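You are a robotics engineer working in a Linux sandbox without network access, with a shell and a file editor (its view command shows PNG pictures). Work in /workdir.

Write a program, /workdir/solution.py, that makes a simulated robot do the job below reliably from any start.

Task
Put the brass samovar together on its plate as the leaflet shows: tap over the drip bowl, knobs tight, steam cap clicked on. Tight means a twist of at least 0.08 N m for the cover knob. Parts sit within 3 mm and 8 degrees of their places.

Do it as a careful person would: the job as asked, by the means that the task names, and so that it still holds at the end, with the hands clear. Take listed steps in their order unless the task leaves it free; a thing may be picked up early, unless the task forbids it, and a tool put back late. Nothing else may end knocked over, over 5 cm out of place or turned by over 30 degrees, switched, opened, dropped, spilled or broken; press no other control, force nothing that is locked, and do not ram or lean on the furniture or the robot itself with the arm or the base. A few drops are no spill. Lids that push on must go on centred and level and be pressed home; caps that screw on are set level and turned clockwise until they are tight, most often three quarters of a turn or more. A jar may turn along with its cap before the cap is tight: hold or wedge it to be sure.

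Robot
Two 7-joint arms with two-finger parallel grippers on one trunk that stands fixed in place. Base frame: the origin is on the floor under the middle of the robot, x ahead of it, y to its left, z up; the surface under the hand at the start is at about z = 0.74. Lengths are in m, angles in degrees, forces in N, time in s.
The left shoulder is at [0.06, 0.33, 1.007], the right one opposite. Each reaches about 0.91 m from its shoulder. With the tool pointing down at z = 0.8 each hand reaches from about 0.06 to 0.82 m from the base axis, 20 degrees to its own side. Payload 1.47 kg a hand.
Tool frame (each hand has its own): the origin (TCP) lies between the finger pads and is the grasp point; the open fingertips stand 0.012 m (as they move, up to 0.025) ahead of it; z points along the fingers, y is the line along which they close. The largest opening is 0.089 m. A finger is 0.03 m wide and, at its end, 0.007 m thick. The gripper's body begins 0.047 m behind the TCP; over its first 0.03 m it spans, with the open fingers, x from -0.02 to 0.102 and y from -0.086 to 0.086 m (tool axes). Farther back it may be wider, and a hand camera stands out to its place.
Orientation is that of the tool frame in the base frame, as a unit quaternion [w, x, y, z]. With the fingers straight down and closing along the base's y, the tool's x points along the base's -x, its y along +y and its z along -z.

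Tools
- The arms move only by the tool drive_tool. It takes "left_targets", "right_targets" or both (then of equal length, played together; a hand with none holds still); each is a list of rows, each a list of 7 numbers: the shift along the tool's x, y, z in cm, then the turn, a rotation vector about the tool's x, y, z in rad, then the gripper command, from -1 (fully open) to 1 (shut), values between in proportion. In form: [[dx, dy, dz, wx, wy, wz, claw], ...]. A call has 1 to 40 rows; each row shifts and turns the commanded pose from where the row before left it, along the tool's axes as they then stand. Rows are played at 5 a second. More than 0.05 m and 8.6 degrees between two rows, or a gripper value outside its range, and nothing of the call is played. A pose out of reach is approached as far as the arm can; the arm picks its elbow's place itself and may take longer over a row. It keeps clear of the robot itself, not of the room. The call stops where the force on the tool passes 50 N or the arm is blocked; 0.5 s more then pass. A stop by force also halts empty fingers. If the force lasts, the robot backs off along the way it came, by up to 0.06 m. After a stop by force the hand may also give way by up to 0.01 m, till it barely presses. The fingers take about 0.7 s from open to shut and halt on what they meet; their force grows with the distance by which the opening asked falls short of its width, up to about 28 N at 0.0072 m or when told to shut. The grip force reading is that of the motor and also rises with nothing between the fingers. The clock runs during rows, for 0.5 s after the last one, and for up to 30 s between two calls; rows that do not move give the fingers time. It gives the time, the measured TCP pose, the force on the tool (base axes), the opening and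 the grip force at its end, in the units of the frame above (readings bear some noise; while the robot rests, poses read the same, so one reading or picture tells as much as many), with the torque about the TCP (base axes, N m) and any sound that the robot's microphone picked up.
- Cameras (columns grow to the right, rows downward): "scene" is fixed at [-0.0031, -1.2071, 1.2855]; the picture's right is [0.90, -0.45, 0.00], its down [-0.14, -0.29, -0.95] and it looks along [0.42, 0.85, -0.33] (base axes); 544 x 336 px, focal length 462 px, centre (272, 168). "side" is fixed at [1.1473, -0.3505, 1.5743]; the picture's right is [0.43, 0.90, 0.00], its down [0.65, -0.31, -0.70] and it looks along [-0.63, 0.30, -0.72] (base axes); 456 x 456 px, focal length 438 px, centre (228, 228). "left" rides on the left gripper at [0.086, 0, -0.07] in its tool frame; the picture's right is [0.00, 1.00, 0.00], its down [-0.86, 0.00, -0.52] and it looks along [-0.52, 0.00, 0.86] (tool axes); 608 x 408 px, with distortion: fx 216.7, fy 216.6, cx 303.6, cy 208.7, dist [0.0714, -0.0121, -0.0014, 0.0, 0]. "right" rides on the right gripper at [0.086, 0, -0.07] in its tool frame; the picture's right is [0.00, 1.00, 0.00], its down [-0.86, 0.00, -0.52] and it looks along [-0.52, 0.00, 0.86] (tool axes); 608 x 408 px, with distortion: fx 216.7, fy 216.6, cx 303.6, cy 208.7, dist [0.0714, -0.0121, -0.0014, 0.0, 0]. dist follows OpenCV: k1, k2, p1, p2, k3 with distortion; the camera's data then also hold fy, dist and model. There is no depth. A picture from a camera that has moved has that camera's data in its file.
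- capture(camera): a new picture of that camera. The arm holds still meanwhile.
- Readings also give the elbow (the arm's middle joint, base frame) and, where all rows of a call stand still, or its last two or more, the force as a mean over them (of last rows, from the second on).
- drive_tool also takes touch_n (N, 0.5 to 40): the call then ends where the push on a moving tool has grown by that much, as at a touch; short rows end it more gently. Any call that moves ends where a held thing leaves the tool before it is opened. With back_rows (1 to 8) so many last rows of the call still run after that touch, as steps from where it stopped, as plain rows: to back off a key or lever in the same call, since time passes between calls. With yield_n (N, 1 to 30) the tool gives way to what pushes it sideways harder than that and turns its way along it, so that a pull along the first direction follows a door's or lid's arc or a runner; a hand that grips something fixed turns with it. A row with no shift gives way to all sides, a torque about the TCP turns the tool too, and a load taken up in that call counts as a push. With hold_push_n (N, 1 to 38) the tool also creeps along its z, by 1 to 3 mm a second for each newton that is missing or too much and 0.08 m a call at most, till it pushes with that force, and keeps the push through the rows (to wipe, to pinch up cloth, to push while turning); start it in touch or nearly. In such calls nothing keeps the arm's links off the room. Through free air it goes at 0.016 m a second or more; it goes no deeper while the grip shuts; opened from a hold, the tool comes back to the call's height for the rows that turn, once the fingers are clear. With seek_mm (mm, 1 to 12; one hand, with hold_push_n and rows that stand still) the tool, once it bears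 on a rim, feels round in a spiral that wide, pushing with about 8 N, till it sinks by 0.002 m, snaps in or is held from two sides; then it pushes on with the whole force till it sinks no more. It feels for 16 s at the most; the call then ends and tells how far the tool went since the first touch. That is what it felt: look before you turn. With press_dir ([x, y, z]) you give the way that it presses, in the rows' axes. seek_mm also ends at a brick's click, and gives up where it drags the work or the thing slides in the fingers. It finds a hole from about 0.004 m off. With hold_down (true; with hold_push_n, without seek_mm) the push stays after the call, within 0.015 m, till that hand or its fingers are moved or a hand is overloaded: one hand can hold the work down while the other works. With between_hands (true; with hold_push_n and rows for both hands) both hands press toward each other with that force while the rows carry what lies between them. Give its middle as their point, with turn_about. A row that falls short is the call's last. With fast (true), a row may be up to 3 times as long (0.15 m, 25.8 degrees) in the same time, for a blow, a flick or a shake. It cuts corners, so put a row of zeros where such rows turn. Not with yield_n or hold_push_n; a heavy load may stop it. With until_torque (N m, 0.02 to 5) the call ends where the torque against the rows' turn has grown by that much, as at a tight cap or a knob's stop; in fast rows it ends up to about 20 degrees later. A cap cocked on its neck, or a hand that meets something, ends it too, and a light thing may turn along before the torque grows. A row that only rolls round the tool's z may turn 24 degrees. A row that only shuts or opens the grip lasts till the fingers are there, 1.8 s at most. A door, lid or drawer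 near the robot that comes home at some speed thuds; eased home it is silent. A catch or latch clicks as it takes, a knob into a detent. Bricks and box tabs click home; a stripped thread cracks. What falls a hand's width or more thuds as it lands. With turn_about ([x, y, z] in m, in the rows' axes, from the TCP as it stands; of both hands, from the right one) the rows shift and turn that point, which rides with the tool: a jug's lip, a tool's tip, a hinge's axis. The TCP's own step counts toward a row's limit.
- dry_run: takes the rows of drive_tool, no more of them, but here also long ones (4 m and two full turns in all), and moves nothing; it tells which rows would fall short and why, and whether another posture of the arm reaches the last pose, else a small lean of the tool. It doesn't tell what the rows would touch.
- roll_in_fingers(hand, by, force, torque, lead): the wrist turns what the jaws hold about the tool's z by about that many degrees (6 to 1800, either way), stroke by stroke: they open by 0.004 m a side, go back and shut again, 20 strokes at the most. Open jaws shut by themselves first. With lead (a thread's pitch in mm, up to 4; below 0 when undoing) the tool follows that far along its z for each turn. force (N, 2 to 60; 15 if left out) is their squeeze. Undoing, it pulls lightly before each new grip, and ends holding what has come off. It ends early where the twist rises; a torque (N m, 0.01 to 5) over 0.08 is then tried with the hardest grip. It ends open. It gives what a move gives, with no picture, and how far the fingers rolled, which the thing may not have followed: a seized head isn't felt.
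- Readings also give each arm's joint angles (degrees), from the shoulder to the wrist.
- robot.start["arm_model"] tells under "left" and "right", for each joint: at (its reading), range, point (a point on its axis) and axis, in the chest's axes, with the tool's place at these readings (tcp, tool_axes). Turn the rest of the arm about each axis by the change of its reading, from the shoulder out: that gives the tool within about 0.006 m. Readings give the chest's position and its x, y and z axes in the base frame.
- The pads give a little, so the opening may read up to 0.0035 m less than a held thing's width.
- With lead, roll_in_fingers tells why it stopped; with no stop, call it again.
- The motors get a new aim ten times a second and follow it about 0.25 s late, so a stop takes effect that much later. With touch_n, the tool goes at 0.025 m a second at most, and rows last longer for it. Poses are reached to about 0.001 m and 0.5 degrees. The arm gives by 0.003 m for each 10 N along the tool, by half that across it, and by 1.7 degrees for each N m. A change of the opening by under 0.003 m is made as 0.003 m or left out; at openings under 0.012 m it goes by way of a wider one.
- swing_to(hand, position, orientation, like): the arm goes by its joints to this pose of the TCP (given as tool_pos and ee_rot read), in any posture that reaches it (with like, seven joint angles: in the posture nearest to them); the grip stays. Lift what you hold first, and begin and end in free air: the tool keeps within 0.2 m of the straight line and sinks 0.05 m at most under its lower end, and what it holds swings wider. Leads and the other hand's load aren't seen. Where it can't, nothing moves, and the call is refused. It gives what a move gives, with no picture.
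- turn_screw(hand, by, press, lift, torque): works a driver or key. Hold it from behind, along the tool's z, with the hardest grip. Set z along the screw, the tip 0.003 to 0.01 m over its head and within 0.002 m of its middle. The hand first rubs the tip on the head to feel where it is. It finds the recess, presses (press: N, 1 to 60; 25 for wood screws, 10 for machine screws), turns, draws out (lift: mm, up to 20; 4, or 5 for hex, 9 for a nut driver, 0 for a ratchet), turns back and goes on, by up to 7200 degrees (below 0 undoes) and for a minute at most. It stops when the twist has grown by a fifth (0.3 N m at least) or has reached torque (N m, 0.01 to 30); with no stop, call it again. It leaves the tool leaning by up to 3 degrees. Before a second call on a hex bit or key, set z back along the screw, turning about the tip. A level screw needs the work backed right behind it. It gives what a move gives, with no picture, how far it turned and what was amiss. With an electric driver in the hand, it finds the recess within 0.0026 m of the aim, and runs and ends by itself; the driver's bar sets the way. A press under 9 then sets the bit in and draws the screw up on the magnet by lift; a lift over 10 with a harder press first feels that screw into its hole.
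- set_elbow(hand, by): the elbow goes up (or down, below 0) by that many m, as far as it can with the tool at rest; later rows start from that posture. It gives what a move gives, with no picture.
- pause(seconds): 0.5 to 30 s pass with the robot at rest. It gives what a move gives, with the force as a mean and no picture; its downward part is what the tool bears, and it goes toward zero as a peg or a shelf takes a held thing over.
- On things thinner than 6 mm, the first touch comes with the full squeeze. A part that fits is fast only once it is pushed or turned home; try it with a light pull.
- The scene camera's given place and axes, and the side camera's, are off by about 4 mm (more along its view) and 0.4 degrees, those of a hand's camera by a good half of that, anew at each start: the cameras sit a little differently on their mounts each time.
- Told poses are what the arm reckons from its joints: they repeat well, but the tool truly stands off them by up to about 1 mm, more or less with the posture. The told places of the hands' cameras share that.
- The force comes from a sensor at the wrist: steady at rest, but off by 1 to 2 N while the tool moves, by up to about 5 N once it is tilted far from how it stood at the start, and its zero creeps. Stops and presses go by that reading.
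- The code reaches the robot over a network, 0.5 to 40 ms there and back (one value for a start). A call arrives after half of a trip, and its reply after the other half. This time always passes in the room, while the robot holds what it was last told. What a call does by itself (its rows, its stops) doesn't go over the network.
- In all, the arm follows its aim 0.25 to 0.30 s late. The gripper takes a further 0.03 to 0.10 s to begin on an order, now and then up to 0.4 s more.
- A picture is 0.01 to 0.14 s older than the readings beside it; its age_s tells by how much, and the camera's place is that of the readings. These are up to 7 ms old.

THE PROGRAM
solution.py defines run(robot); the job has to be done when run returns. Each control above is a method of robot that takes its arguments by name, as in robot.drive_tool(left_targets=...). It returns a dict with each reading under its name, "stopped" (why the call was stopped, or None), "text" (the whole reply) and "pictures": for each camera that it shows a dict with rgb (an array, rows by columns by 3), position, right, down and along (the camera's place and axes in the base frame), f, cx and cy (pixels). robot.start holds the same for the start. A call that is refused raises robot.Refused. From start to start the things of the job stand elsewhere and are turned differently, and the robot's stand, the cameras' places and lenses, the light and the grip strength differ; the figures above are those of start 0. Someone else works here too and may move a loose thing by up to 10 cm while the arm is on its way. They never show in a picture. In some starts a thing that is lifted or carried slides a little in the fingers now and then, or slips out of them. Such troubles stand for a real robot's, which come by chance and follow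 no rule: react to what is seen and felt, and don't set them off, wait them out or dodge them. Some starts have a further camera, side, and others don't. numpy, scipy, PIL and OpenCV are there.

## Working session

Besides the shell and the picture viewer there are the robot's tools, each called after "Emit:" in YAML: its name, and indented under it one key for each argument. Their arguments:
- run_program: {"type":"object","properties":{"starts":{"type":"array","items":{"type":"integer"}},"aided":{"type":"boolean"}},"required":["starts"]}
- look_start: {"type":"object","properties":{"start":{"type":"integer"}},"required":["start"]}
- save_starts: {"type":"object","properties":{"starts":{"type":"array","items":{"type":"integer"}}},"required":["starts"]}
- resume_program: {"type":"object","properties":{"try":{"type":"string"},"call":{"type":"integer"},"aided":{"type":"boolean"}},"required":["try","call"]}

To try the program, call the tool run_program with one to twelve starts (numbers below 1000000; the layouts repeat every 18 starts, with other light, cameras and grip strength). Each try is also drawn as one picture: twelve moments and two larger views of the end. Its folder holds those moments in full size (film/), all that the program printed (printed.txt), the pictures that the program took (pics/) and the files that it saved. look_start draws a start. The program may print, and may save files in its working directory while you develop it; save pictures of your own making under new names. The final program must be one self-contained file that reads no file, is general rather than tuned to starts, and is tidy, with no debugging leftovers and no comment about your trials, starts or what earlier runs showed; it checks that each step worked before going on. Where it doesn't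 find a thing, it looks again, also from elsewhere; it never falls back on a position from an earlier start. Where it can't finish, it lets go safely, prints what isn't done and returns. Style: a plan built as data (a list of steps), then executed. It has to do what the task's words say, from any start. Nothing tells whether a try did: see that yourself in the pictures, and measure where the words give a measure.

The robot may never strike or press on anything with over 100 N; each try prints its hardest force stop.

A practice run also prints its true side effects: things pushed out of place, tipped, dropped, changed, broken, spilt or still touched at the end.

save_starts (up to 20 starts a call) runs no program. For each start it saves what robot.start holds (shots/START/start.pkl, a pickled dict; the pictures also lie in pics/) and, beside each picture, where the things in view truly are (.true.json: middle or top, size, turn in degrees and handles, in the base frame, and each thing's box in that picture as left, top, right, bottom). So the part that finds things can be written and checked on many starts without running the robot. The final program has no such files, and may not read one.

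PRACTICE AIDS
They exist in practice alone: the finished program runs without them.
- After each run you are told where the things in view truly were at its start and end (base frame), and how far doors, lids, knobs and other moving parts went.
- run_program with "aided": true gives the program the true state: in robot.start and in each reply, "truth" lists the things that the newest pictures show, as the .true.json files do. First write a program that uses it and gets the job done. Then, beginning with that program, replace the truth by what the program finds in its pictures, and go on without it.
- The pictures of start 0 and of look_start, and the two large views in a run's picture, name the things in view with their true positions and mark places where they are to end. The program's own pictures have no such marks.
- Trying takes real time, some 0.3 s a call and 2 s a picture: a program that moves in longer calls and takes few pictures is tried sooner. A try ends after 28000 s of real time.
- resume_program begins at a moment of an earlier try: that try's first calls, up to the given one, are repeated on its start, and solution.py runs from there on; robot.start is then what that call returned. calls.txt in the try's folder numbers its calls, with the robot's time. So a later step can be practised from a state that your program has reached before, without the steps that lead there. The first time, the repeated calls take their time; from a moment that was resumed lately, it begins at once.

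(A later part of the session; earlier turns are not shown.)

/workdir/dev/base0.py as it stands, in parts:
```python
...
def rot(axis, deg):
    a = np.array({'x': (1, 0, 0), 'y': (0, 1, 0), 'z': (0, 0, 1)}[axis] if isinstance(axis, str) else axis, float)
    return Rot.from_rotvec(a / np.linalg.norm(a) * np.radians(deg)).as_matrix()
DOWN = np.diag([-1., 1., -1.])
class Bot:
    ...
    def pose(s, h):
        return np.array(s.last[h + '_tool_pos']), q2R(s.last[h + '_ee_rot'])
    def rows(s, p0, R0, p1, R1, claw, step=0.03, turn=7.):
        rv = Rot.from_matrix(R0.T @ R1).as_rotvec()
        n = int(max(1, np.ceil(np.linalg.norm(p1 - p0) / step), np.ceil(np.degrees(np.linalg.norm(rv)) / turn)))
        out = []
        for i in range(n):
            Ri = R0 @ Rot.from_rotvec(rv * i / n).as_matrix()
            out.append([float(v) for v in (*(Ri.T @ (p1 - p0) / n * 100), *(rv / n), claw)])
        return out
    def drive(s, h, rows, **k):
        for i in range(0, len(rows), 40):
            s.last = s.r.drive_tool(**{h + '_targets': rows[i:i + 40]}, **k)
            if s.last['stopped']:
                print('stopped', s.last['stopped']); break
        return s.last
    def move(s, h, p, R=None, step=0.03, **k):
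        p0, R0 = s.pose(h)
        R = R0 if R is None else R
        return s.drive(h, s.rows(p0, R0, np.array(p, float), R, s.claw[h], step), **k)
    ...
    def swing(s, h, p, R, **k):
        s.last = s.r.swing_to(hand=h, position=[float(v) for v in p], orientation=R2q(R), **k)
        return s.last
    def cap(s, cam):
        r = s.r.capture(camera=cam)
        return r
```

View /workdir/runs/003_start0/film.png

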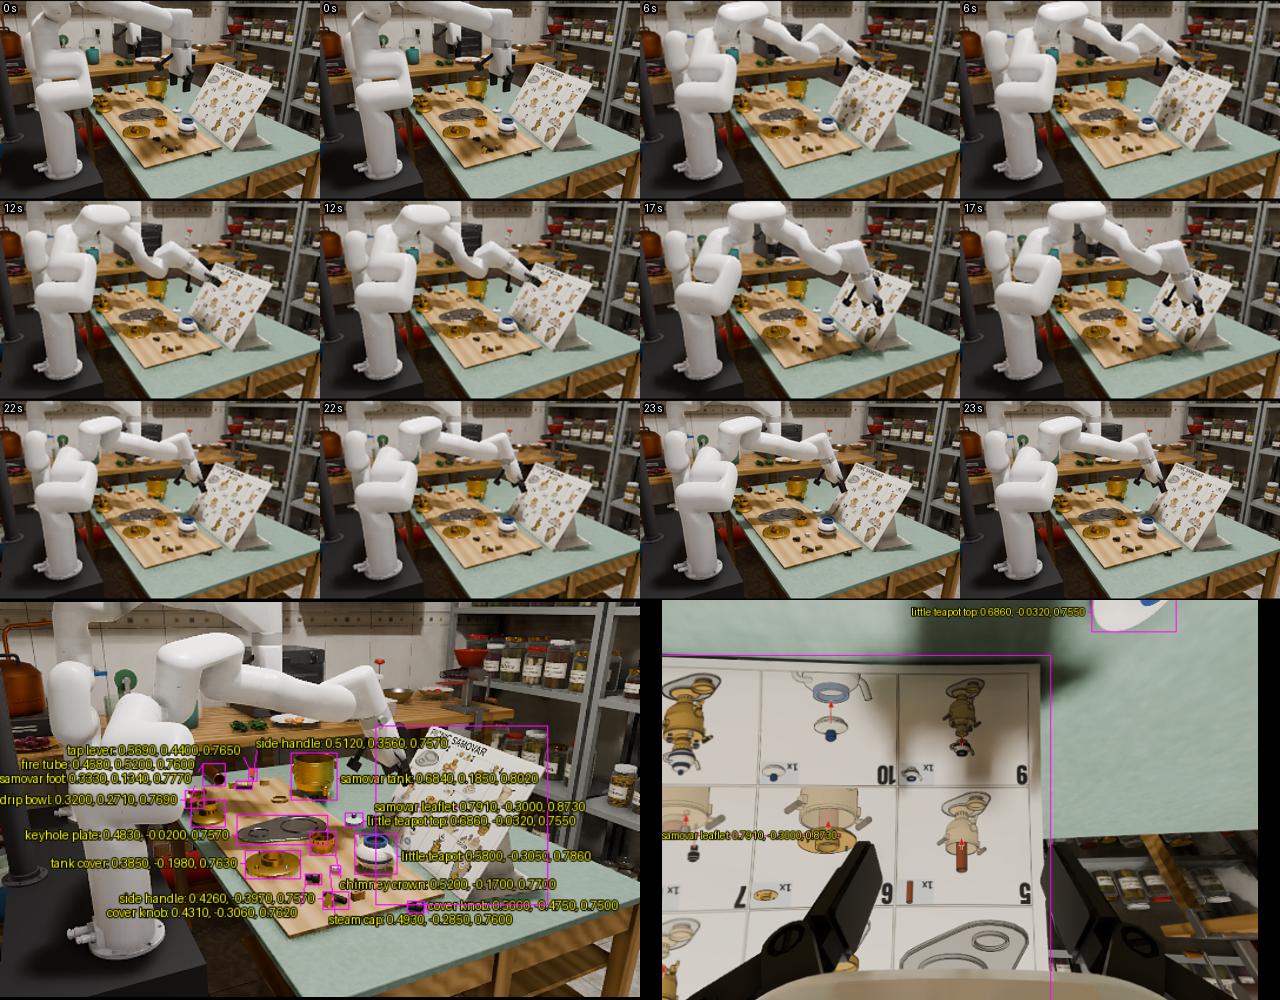

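```bash
cd /workdir; cat > dev/vis.py <<'E'
import numpy as np, cv2, json
from PIL import Image
def load(path):
    d = json.load(open(path.replace('.png', '.json')))
    d = {k: (np.array(v) if isinstance(v, list) else v) for k, v in d.items()}
    d['rgb'] = np.array(Image.open(path).convert('RGB'))
    return d
def project(c, P):
    P = np.asarray(P, float) - c['position']
    z = P @ c['along']; x = P @ c['right'] / z; y = P @ c['down'] / z
    if 'dist' in c:
        k1, k2, p1, p2, k3 = c['dist']
        r2 = np.minimum(x * x + y * y, 4.0); g = 1 + k1 * r2 + k2 * r2 ** 2 + k3 * r2 ** 3
        x, y = x * g + 2 * p1 * x * y + p2 * (r2 + 2 * x * x), y * g + p1 * (r2 + 2 * y * y) + 2 * p2 * x * y
    return np.stack([c['f'] * x + c['cx'], c.get('fy', c['f']) * y + c['cy']], -1)
def ortho(c, o, u, v, w, h, res):
    j, i = np.meshgrid(np.arange(w) - w / 2, np.arange(h) - h / 2)
    P = np.array(o) + j[..., None] * res * np.array(u) + i[..., None] * res * np.array(v)
    uv = project(c, P).astype(np.float32)
    return cv2.remap(c['rgb'], uv[..., 0] - .5, uv[..., 1] - .5, cv2.INTER_CUBIC)
def save(im, name):
    Image.fromarray(im).save('/workdir/v/' + name + '.png')
def tile(ims, n):
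    h = max(i.shape[0] for i in ims); w = max(i.shape[1] for i in ims)
    out = np.zeros((h * ((len(ims) + n - 1) // n), w * n, 3), np.uint8)
    for k, i in enumerate(ims):
        out[k // n * h:k // n * h + i.shape[0], k % n * w:k % n * w + i.shape[1]] = i
    return out
E
cd dev; python3 - <<'E'
from vis import *
import glob
fs=sorted(glob.glob('../runs/003_start0/pics/*right.png'))[1:]
ims=[load(f)['rgb'][::-1,::-1][150:,110:500] for f in fs]
ims=[cv2.resize(i,None,fx=2,fy=2,interpolation=cv2.INTER_CUBIC) for i in ims]
save(tile([ims[3],ims[1],ims[4],ims[6]],2),'leafA')
save(tile([ims[2],ims[0],ims[5],ims[7]],2),'leafB')
save(tile(ims[8:],2),'leafC')
E
```

```text
(no output)
```

View /workdir/v/leafB.png

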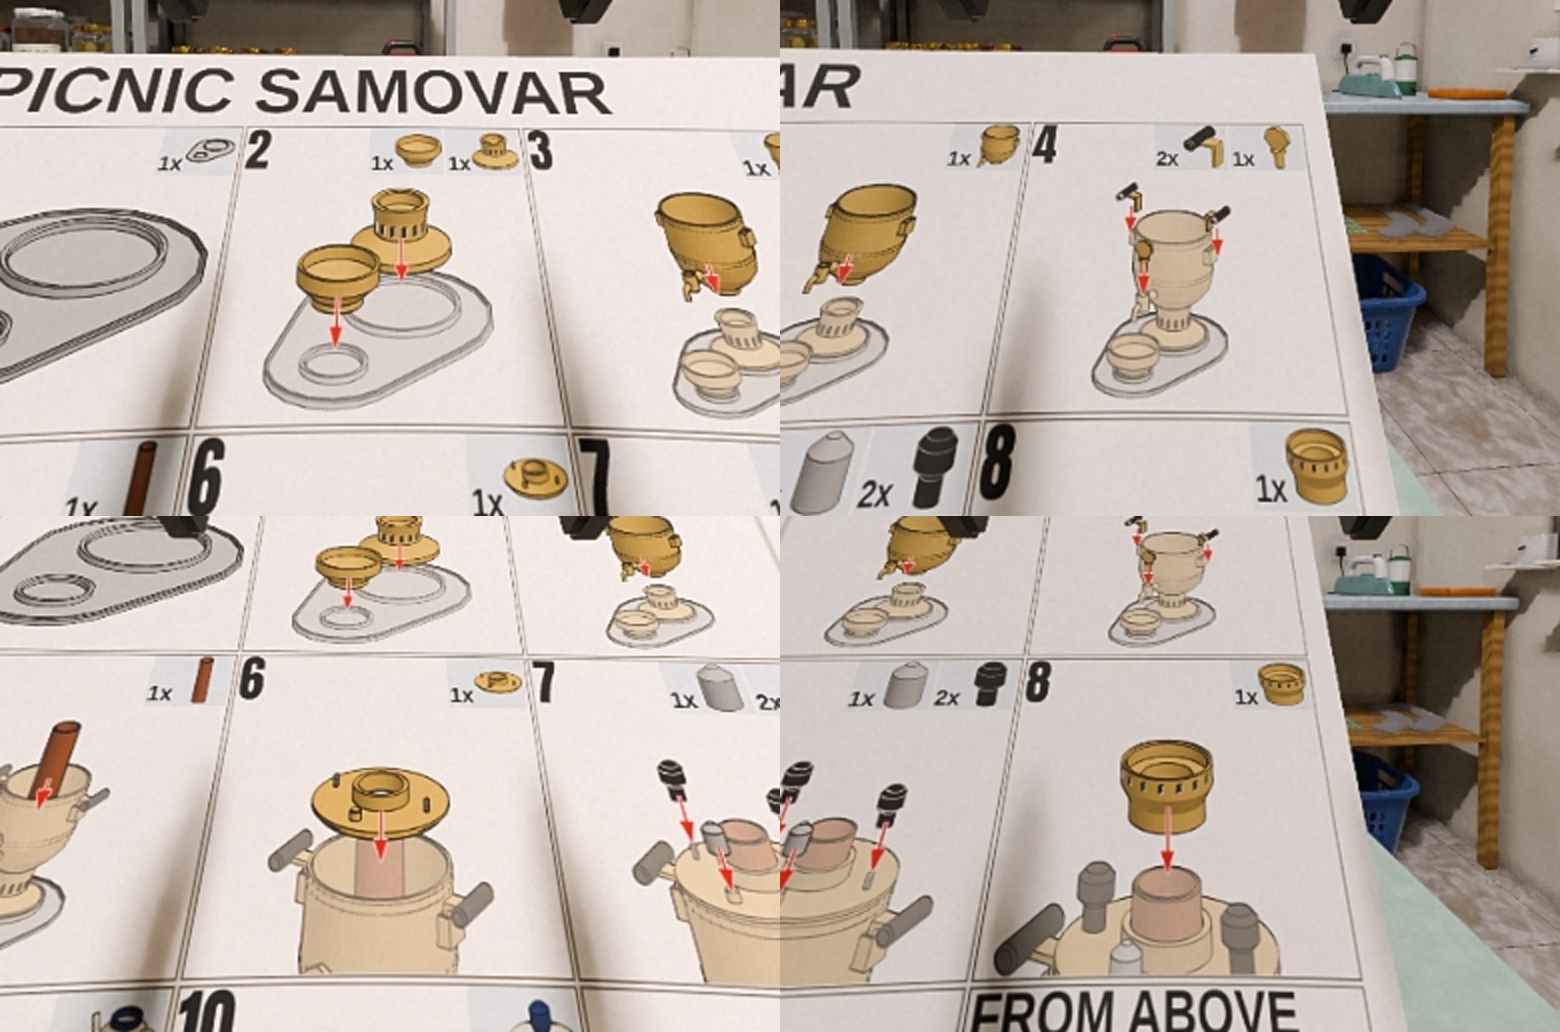

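```bash
cd /workdir/dev; python3 - <<'E'
from vis import *
import glob
from scipy.optimize import minimize
fs=sorted(glob.glob('../runs/003_start0/pics/*right.png'))[1:]
C=[load(f) for f in fs]
def frame(p):
    yaw,t,d=np.radians(p[0]),np.radians(p[1]),p[2]/1000
    Rz=np.array([[np.cos(yaw),-np.sin(yaw),0],[np.sin(yaw),np.cos(yaw),0],[0,0,1]])
    n=Rz@[-np.cos(t),0,np.sin(t)];u=Rz@[0,-1,0];v=Rz@[-np.sin(t),0,-np.cos(t)]
    return np.array([0.775,-0.298,0.873])+n*d,u,v
def hp(i):
    g=cv2.cvtColor(i,cv2.COLOR_RGB2GRAY).astype(np.float32); g=cv2.GaussianBlur(g,(0,0),1.5)-cv2.GaussianBlur(g,(0,0),6); return g/g.std()
def cost(p):
    o,u,v=frame(p)
    s=0
    for a,b,dv in((1,2,-.06),(5,6,0),(9,10,.08)):
        s-=(hp(ortho(C[a],o+v*dv,u,v,260,70,.001))*hp(ortho(C[b],o+v*dv,u,v,260,70,.001))).mean()
    return s
best=min(((cost([-8,t,d]),t,d) for t in range(20,40,2) for d in range(-30,30,2)))
r=minimize(cost,[-8,best[1],best[2]],method='Nelder-Mead');print(r.x,r.fun)
o,u,v=frame(r.x)
W=0.1
def pan(k,cu,cv): return ortho(C[k],o+u*cu+v*cv,u,v,520,520,.0002)
save(tile([pan(2,-.05,-.075),pan(1,.05,-.075),pan(0,.15,-.075),pan(5,-.05,.015),pan(6,.05,.015),pan(7,.15,.015)],3),'leafA')
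save(tile([pan(11,-.15,.105),pan(9,.05,.105),pan(8,.15,.105)],3),'leafC')
E
```

```text
[-7.1454713  29.39895458  4.59177707] -2.15913724899292
```

View /workdir/v/leafA.png

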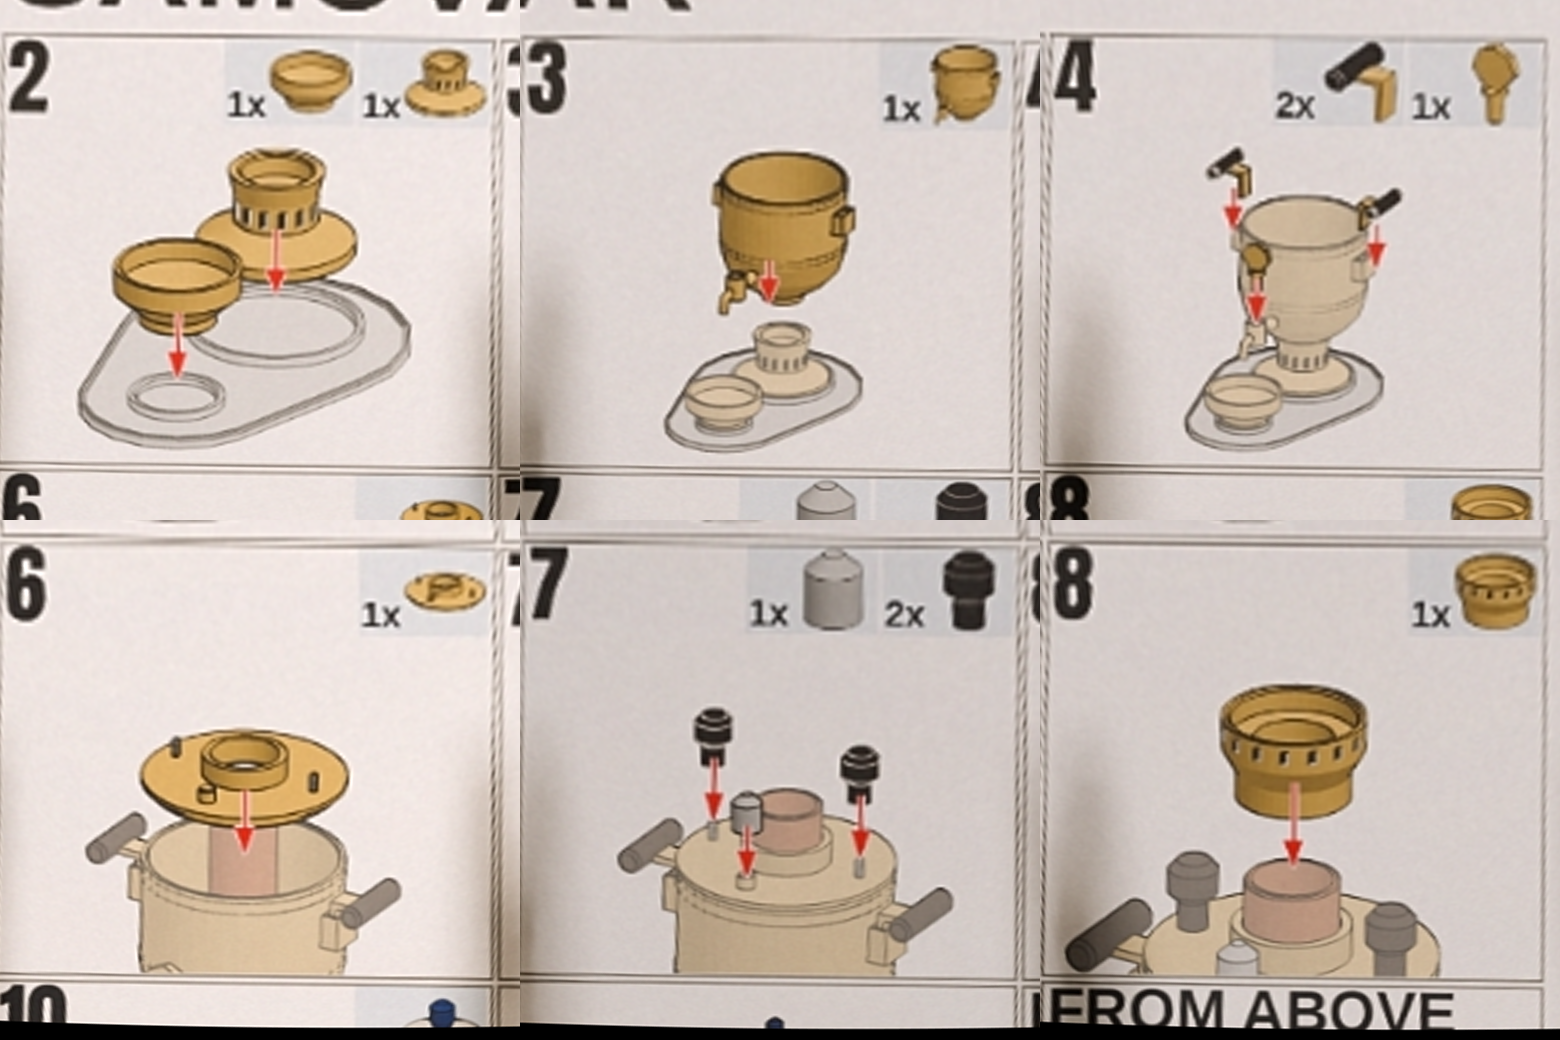

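View /workdir/v/leafC.png

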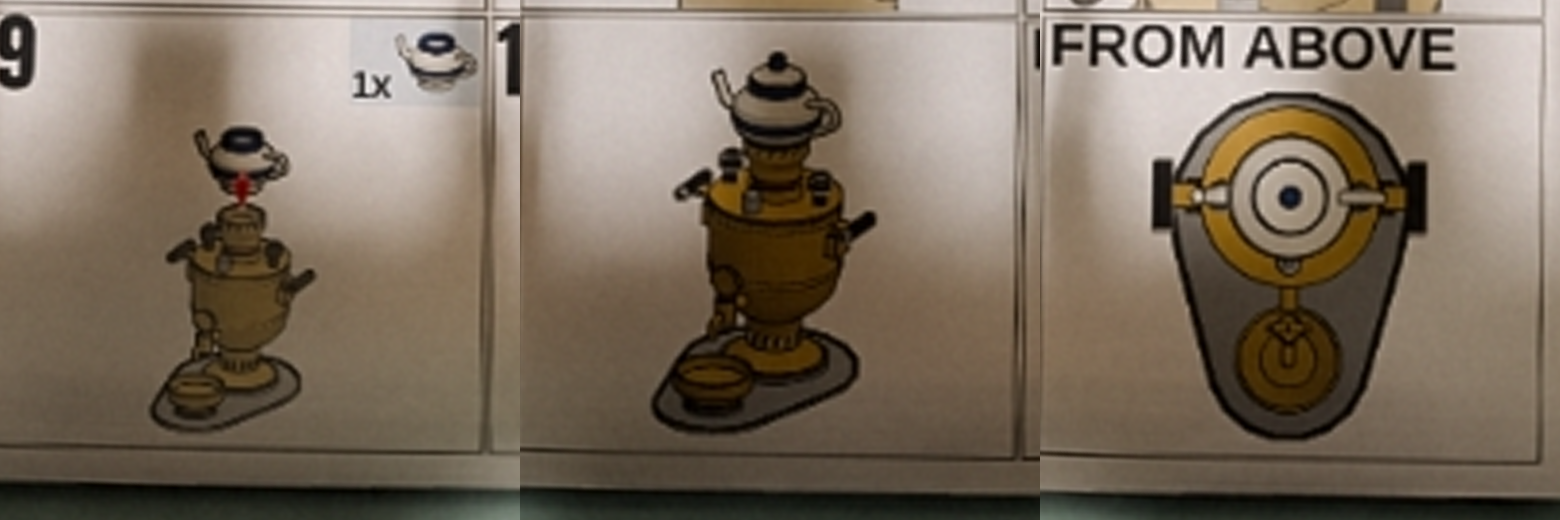

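```bash
cd /workdir/dev && cat > e2.py <<'E'
def run(robot):
    b = Bot(robot)
    T = robot.start['truth']
    t0 = time.time()
    log = []
    for h in ('left', 'right'):
        ths = [t for t in T if 'leaflet' not in t['name'] and 'board' not in t['name'] and (t['centre'][1] > -0.025) == (h == 'left')]
        ths.sort(key=lambda t: t['centre'][1] * (1 if h == 'left' else -1))
        if h == 'right':
            b.move('left', [0.3, 0.5, 1.1], DOWN)
        else:
            b.move('right', [0.35, -0.45, 1.1], DOWN)
        for t in ths:
            c = np.array(t['centre']); top = t['foot_top_z'][1]
            big = max(t['size'])
            for yaw, tilt in ((0, 0), (35, 40), (-35, 40)):
                R = rot('z', yaw) @ rot('y', -tilt) @ DOWN
                d = 0.035 + 0.4 * big
                p = c - R @ np.array([0.05 if tilt else 0.07, 0, d])
                p[2] = max(p[2], top + 0.035)
                p0, R0 = b.pose(h)
                up = max(p0[2], p[2]) + 0.0
                if (yaw, tilt) == (0, 0):
                    up = max(up, 0.95)
                    b.drive(h, b.rows(p0, R0, np.array([*p0[:2], up]), R0, -1, .045) + b.rows(np.array([*p0[:2], up]), R0, np.array([*p[:2], up]), R, -1, .045, 8.5))
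                b.move(h, p, R)
                r = b.cap(h)
                log.append((t['name'], b.last['clock'], h, b.last[h + '_tool_pos'], b.last[h + '_ee_rot'], b.last[h + '_joint angles'], {k: v for k, v in r['pictures'][h].items() if k != 'rgb'}))
        p0, R0 = b.pose(h)
        b.move(h, [*p0[:2], 1.05], DOWN)
    pickle.dump(log, open('log.pkl', 'wb'))
    print('real', time.time() - t0)
E
cat base0.py e2.py > ../solution.py
```

```text
(no output)
```

Emit:
run_program:
  starts: [0,14]
  aided: true

```text
start 0: the program ran to its end; ended at 142 s after 109 calls; force stops 0; side effects: churn was pushed out of place; churn crank was changed; picture: runs/004_start0/film.png
truly, at the start (base frame, m): keyhole plate middle [0.483, -0.02, 0.757], turned -90.0 degrees; samovar foot middle [0.333, 0.134, 0.777], turned -172.0 degrees; drip bowl middle [0.32, 0.271, 0.769], turned -13.0 degrees; samovar tank middle [0.684, 0.185, 0.802], turned -3.0 degrees; tap lever middle [0.569, 0.44, 0.765], turned -173.0 degrees; fire tube middle [0.458, 0.52, 0.76], turned 0.0 degrees; tank cover middle [0.385, -0.198, 0.763], turned -73.0 degrees; side handle middle [0.512, 0.356, 0.757], turned -117.0 degrees; side handle middle [0.426, -0.397, 0.757], turned 28.0 degrees; chimney crown middle [0.52, -0.17, 0.77], turned -90.0 degrees; little teapot middle [0.58, -0.305, 0.786], turned -80.0 degrees; little teapot top middle [0.686, -0.032, 0.755], turned -158.0 degrees; cover knob middle [0.431, -0.306, 0.762], turned 139.0 degrees; cover knob middle [0.566, -0.475, 0.75], turned -114.0 degrees; steam cap middle [0.493, -0.285, 0.76], turned 153.0 degrees; samovar leaflet middle [0.791, -0.3, 0.873], turned -98.0 degrees
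truly, at the end (base frame, m): keyhole plate middle [0.483, -0.02, 0.757], turned -90.0 degrees; samovar foot middle [0.333, 0.134, 0.777], turned -172.0 degrees; drip bowl middle [0.32, 0.271, 0.769], turned -13.0 degrees; samovar tank middle [0.684, 0.185, 0.802], turned -3.0 degrees; tap lever middle [0.569, 0.44, 0.765], turned -173.0 degrees; fire tube middle [0.458, 0.52, 0.76], turned 0.0 degrees; tank cover middle [0.385, -0.198, 0.763], turned -73.0 degrees; side handle middle [0.512, 0.356, 0.757], turned -117.0 degrees; side handle middle [0.426, -0.397, 0.757], turned 28.0 degrees; chimney crown middle [0.52, -0.17, 0.77], turned -90.0 degrees; little teapot middle [0.565, -0.286, 0.786], turned -76.0 degrees; little teapot top middle [0.686, -0.032, 0.755], turned -158.0 degrees; cover knob middle [0.428, -0.309, 0.763], turned -131.0 degrees; cover knob middle [0.566, -0.475, 0.75], turned -114.0 degrees; steam cap middle [0.492, -0.286, 0.76], turned -116.0 degrees; dill bunch middle [0.61, 0.701, 0.876], turned -85.0 degrees
real 233.82770919799805

start 14: the program ran to its end; ended at 139 s after 109 calls; force stops 0; side effects: none; picture: runs/004_start14/film.png
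truly, at the start (base frame, m): keyhole plate middle [0.483, 0.03, 0.757], turned -90.0 degrees; samovar foot middle [0.38, 0.19, 0.777], turned -90.0 degrees; drip bowl middle [0.37, 0.305, 0.769], turned -90.0 degrees; samovar tank middle [0.537, 0.245, 0.814], turned -90.0 degrees; tap lever middle [0.439, 0.444, 0.777], turned -32.0 degrees; fire tube middle [0.533, 0.391, 0.822], turned -100.0 degrees; tank cover middle [0.395, -0.155, 0.763], turned -90.0 degrees; side handle middle [0.571, 0.466, 0.75], turned 88.0 degrees; side handle middle [0.571, -0.387, 0.766], turned -140.0 degrees; chimney crown middle [0.52, -0.12, 0.77], turned -90.0 degrees; little teapot middle [0.58, -0.255, 0.786], turned -80.0 degrees; little teapot top middle [0.668, 0.1, 0.761], turned 12.0 degrees; cover knob middle [0.43, -0.362, 0.763], turned -96.0 degrees; cover knob middle [0.474, -0.285, 0.763], turned -54.0 degrees; steam cap middle [0.463, -0.439, 0.748], turned -55.0 degrees; samovar parts board middle [0.48, 0.03, 0.756], turned -90.0 degrees
truly, at the end (base frame, m): keyhole plate middle [0.483, 0.03, 0.757], turned -90.0 degrees; samovar foot middle [0.38, 0.19, 0.777], turned -90.0 degrees; drip bowl middle [0.351, 0.276, 0.769], turned -132.0 degrees; samovar tank middle [0.537, 0.244, 0.814], turned -89.0 degrees; tap lever middle [0.439, 0.444, 0.777], turned -32.0 degrees; fire tube middle [0.451, 0.384, 0.772], turned -78.0 degrees; tank cover middle [0.395, -0.155, 0.763], turned -90.0 degrees; side handle middle [0.571, 0.466, 0.75], turned 88.0 degrees; side handle middle [0.571, -0.387, 0.766], turned -140.0 degrees; chimney crown middle [0.52, -0.12, 0.77], turned -90.0 degrees; little teapot middle [0.58, -0.253, 0.786], turned -73.0 degrees;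 little teapot top middle [0.668, 0.1, 0.761], turned 12.0 degrees; cover knob middle [0.43, -0.362, 0.763], turned -96.0 degrees; cover knob middle [0.474, -0.285, 0.763], turned -54.0 degrees; steam cap middle [0.463, -0.439, 0.748], turned -55.0 degrees; churn crank middle [0.23, 0.676, 1.026], turned to 0.0 degrees (shut 0.0, open 360.0)
truly, parts that move: churn crank turns from 0 (shut) to 360 (open) degrees: 0 at the start, 0 to 0 on the way, 0 at the end
real 216.4765133857727
```

```bash
cd /workdir; ls runs; ls runs/00[45]*
```

```text
002_start2
003_start0
004_start0
004_start14
runs/004_start0:
calls.txt
film
film.png
log.pkl
pics
printed.txt
solution.py

runs/004_start14:
calls.txt
film
film.png
log.pkl
pics
printed.txt
solution.py
```

```bash
cd /workdir/dev; cat > crops.py <<'E'
from vis import *
import glob,pickle,sys
def views(run):
    fs=sorted(f for f in glob.glob(f'../runs/{run}/pics/*.png') if '/000_' not in f)
    log=pickle.load(open(f'../runs/{run}/log.pkl','rb'))
    out=[]
    for f,l in zip(fs,log):
        c=load(f); c.update(l[6]); c['name']=l[0]; c['tcp']=l[3]; c['quat']=l[4]; c['hand']=l[2]; c['q']=l[5]
        out.append(c)
    return out
def truth(s):
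    th={}
    for f in sorted(glob.glob(f'../shots/{s}/pics/*.true.json')):
        for t in json.load(open(f))['things']: th[(t['name'],tuple(t['centre']))]=t
    return list(th.values())
def lookat(c,P,size,n=400,up=(0,0,1)):
    P=np.array(P); d=P-c['position']; d/=np.linalg.norm(d)
    u=np.cross(d,up) if abs(d[2])<.95 else np.array([0,-1.,0])-d*(d@[0,-1,0]); u/=np.linalg.norm(u); v=np.cross(d,u)
    return ortho(c,P,u,v,n,n,size/n)
def sheet(run,s,names,n=380):
    V=views(run); T=truth(s); ims=[]
    for c in V:
        if c['name'] in names:
            t=min((t for t in T if t['name']==c['name']),key=lambda t:np.linalg.norm(np.array(t['centre'])-c['tcp']))
            ims.append(lookat(c,t['centre'],max(t['size'])*1.25+.015,n))
    return ims
if __name__=='__main__':
    save(tile(sheet('004_start0',0,['keyhole plate','samovar foot','drip bowl','samovar tank']),3),'c1')
    save(tile(sheet('004_start0',0,['side handle','tap lever'])+sheet('004_start14',14,['side handle','tap lever']),6)[::1],'c2')
    save(tile(sheet('004_start0',0,['cover knob','steam cap','tank cover','chimney crown','little teapot','little teapot top','fire tube'],300),6),'c3')
E
python3 crops.py
```

```text
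(no output)
```

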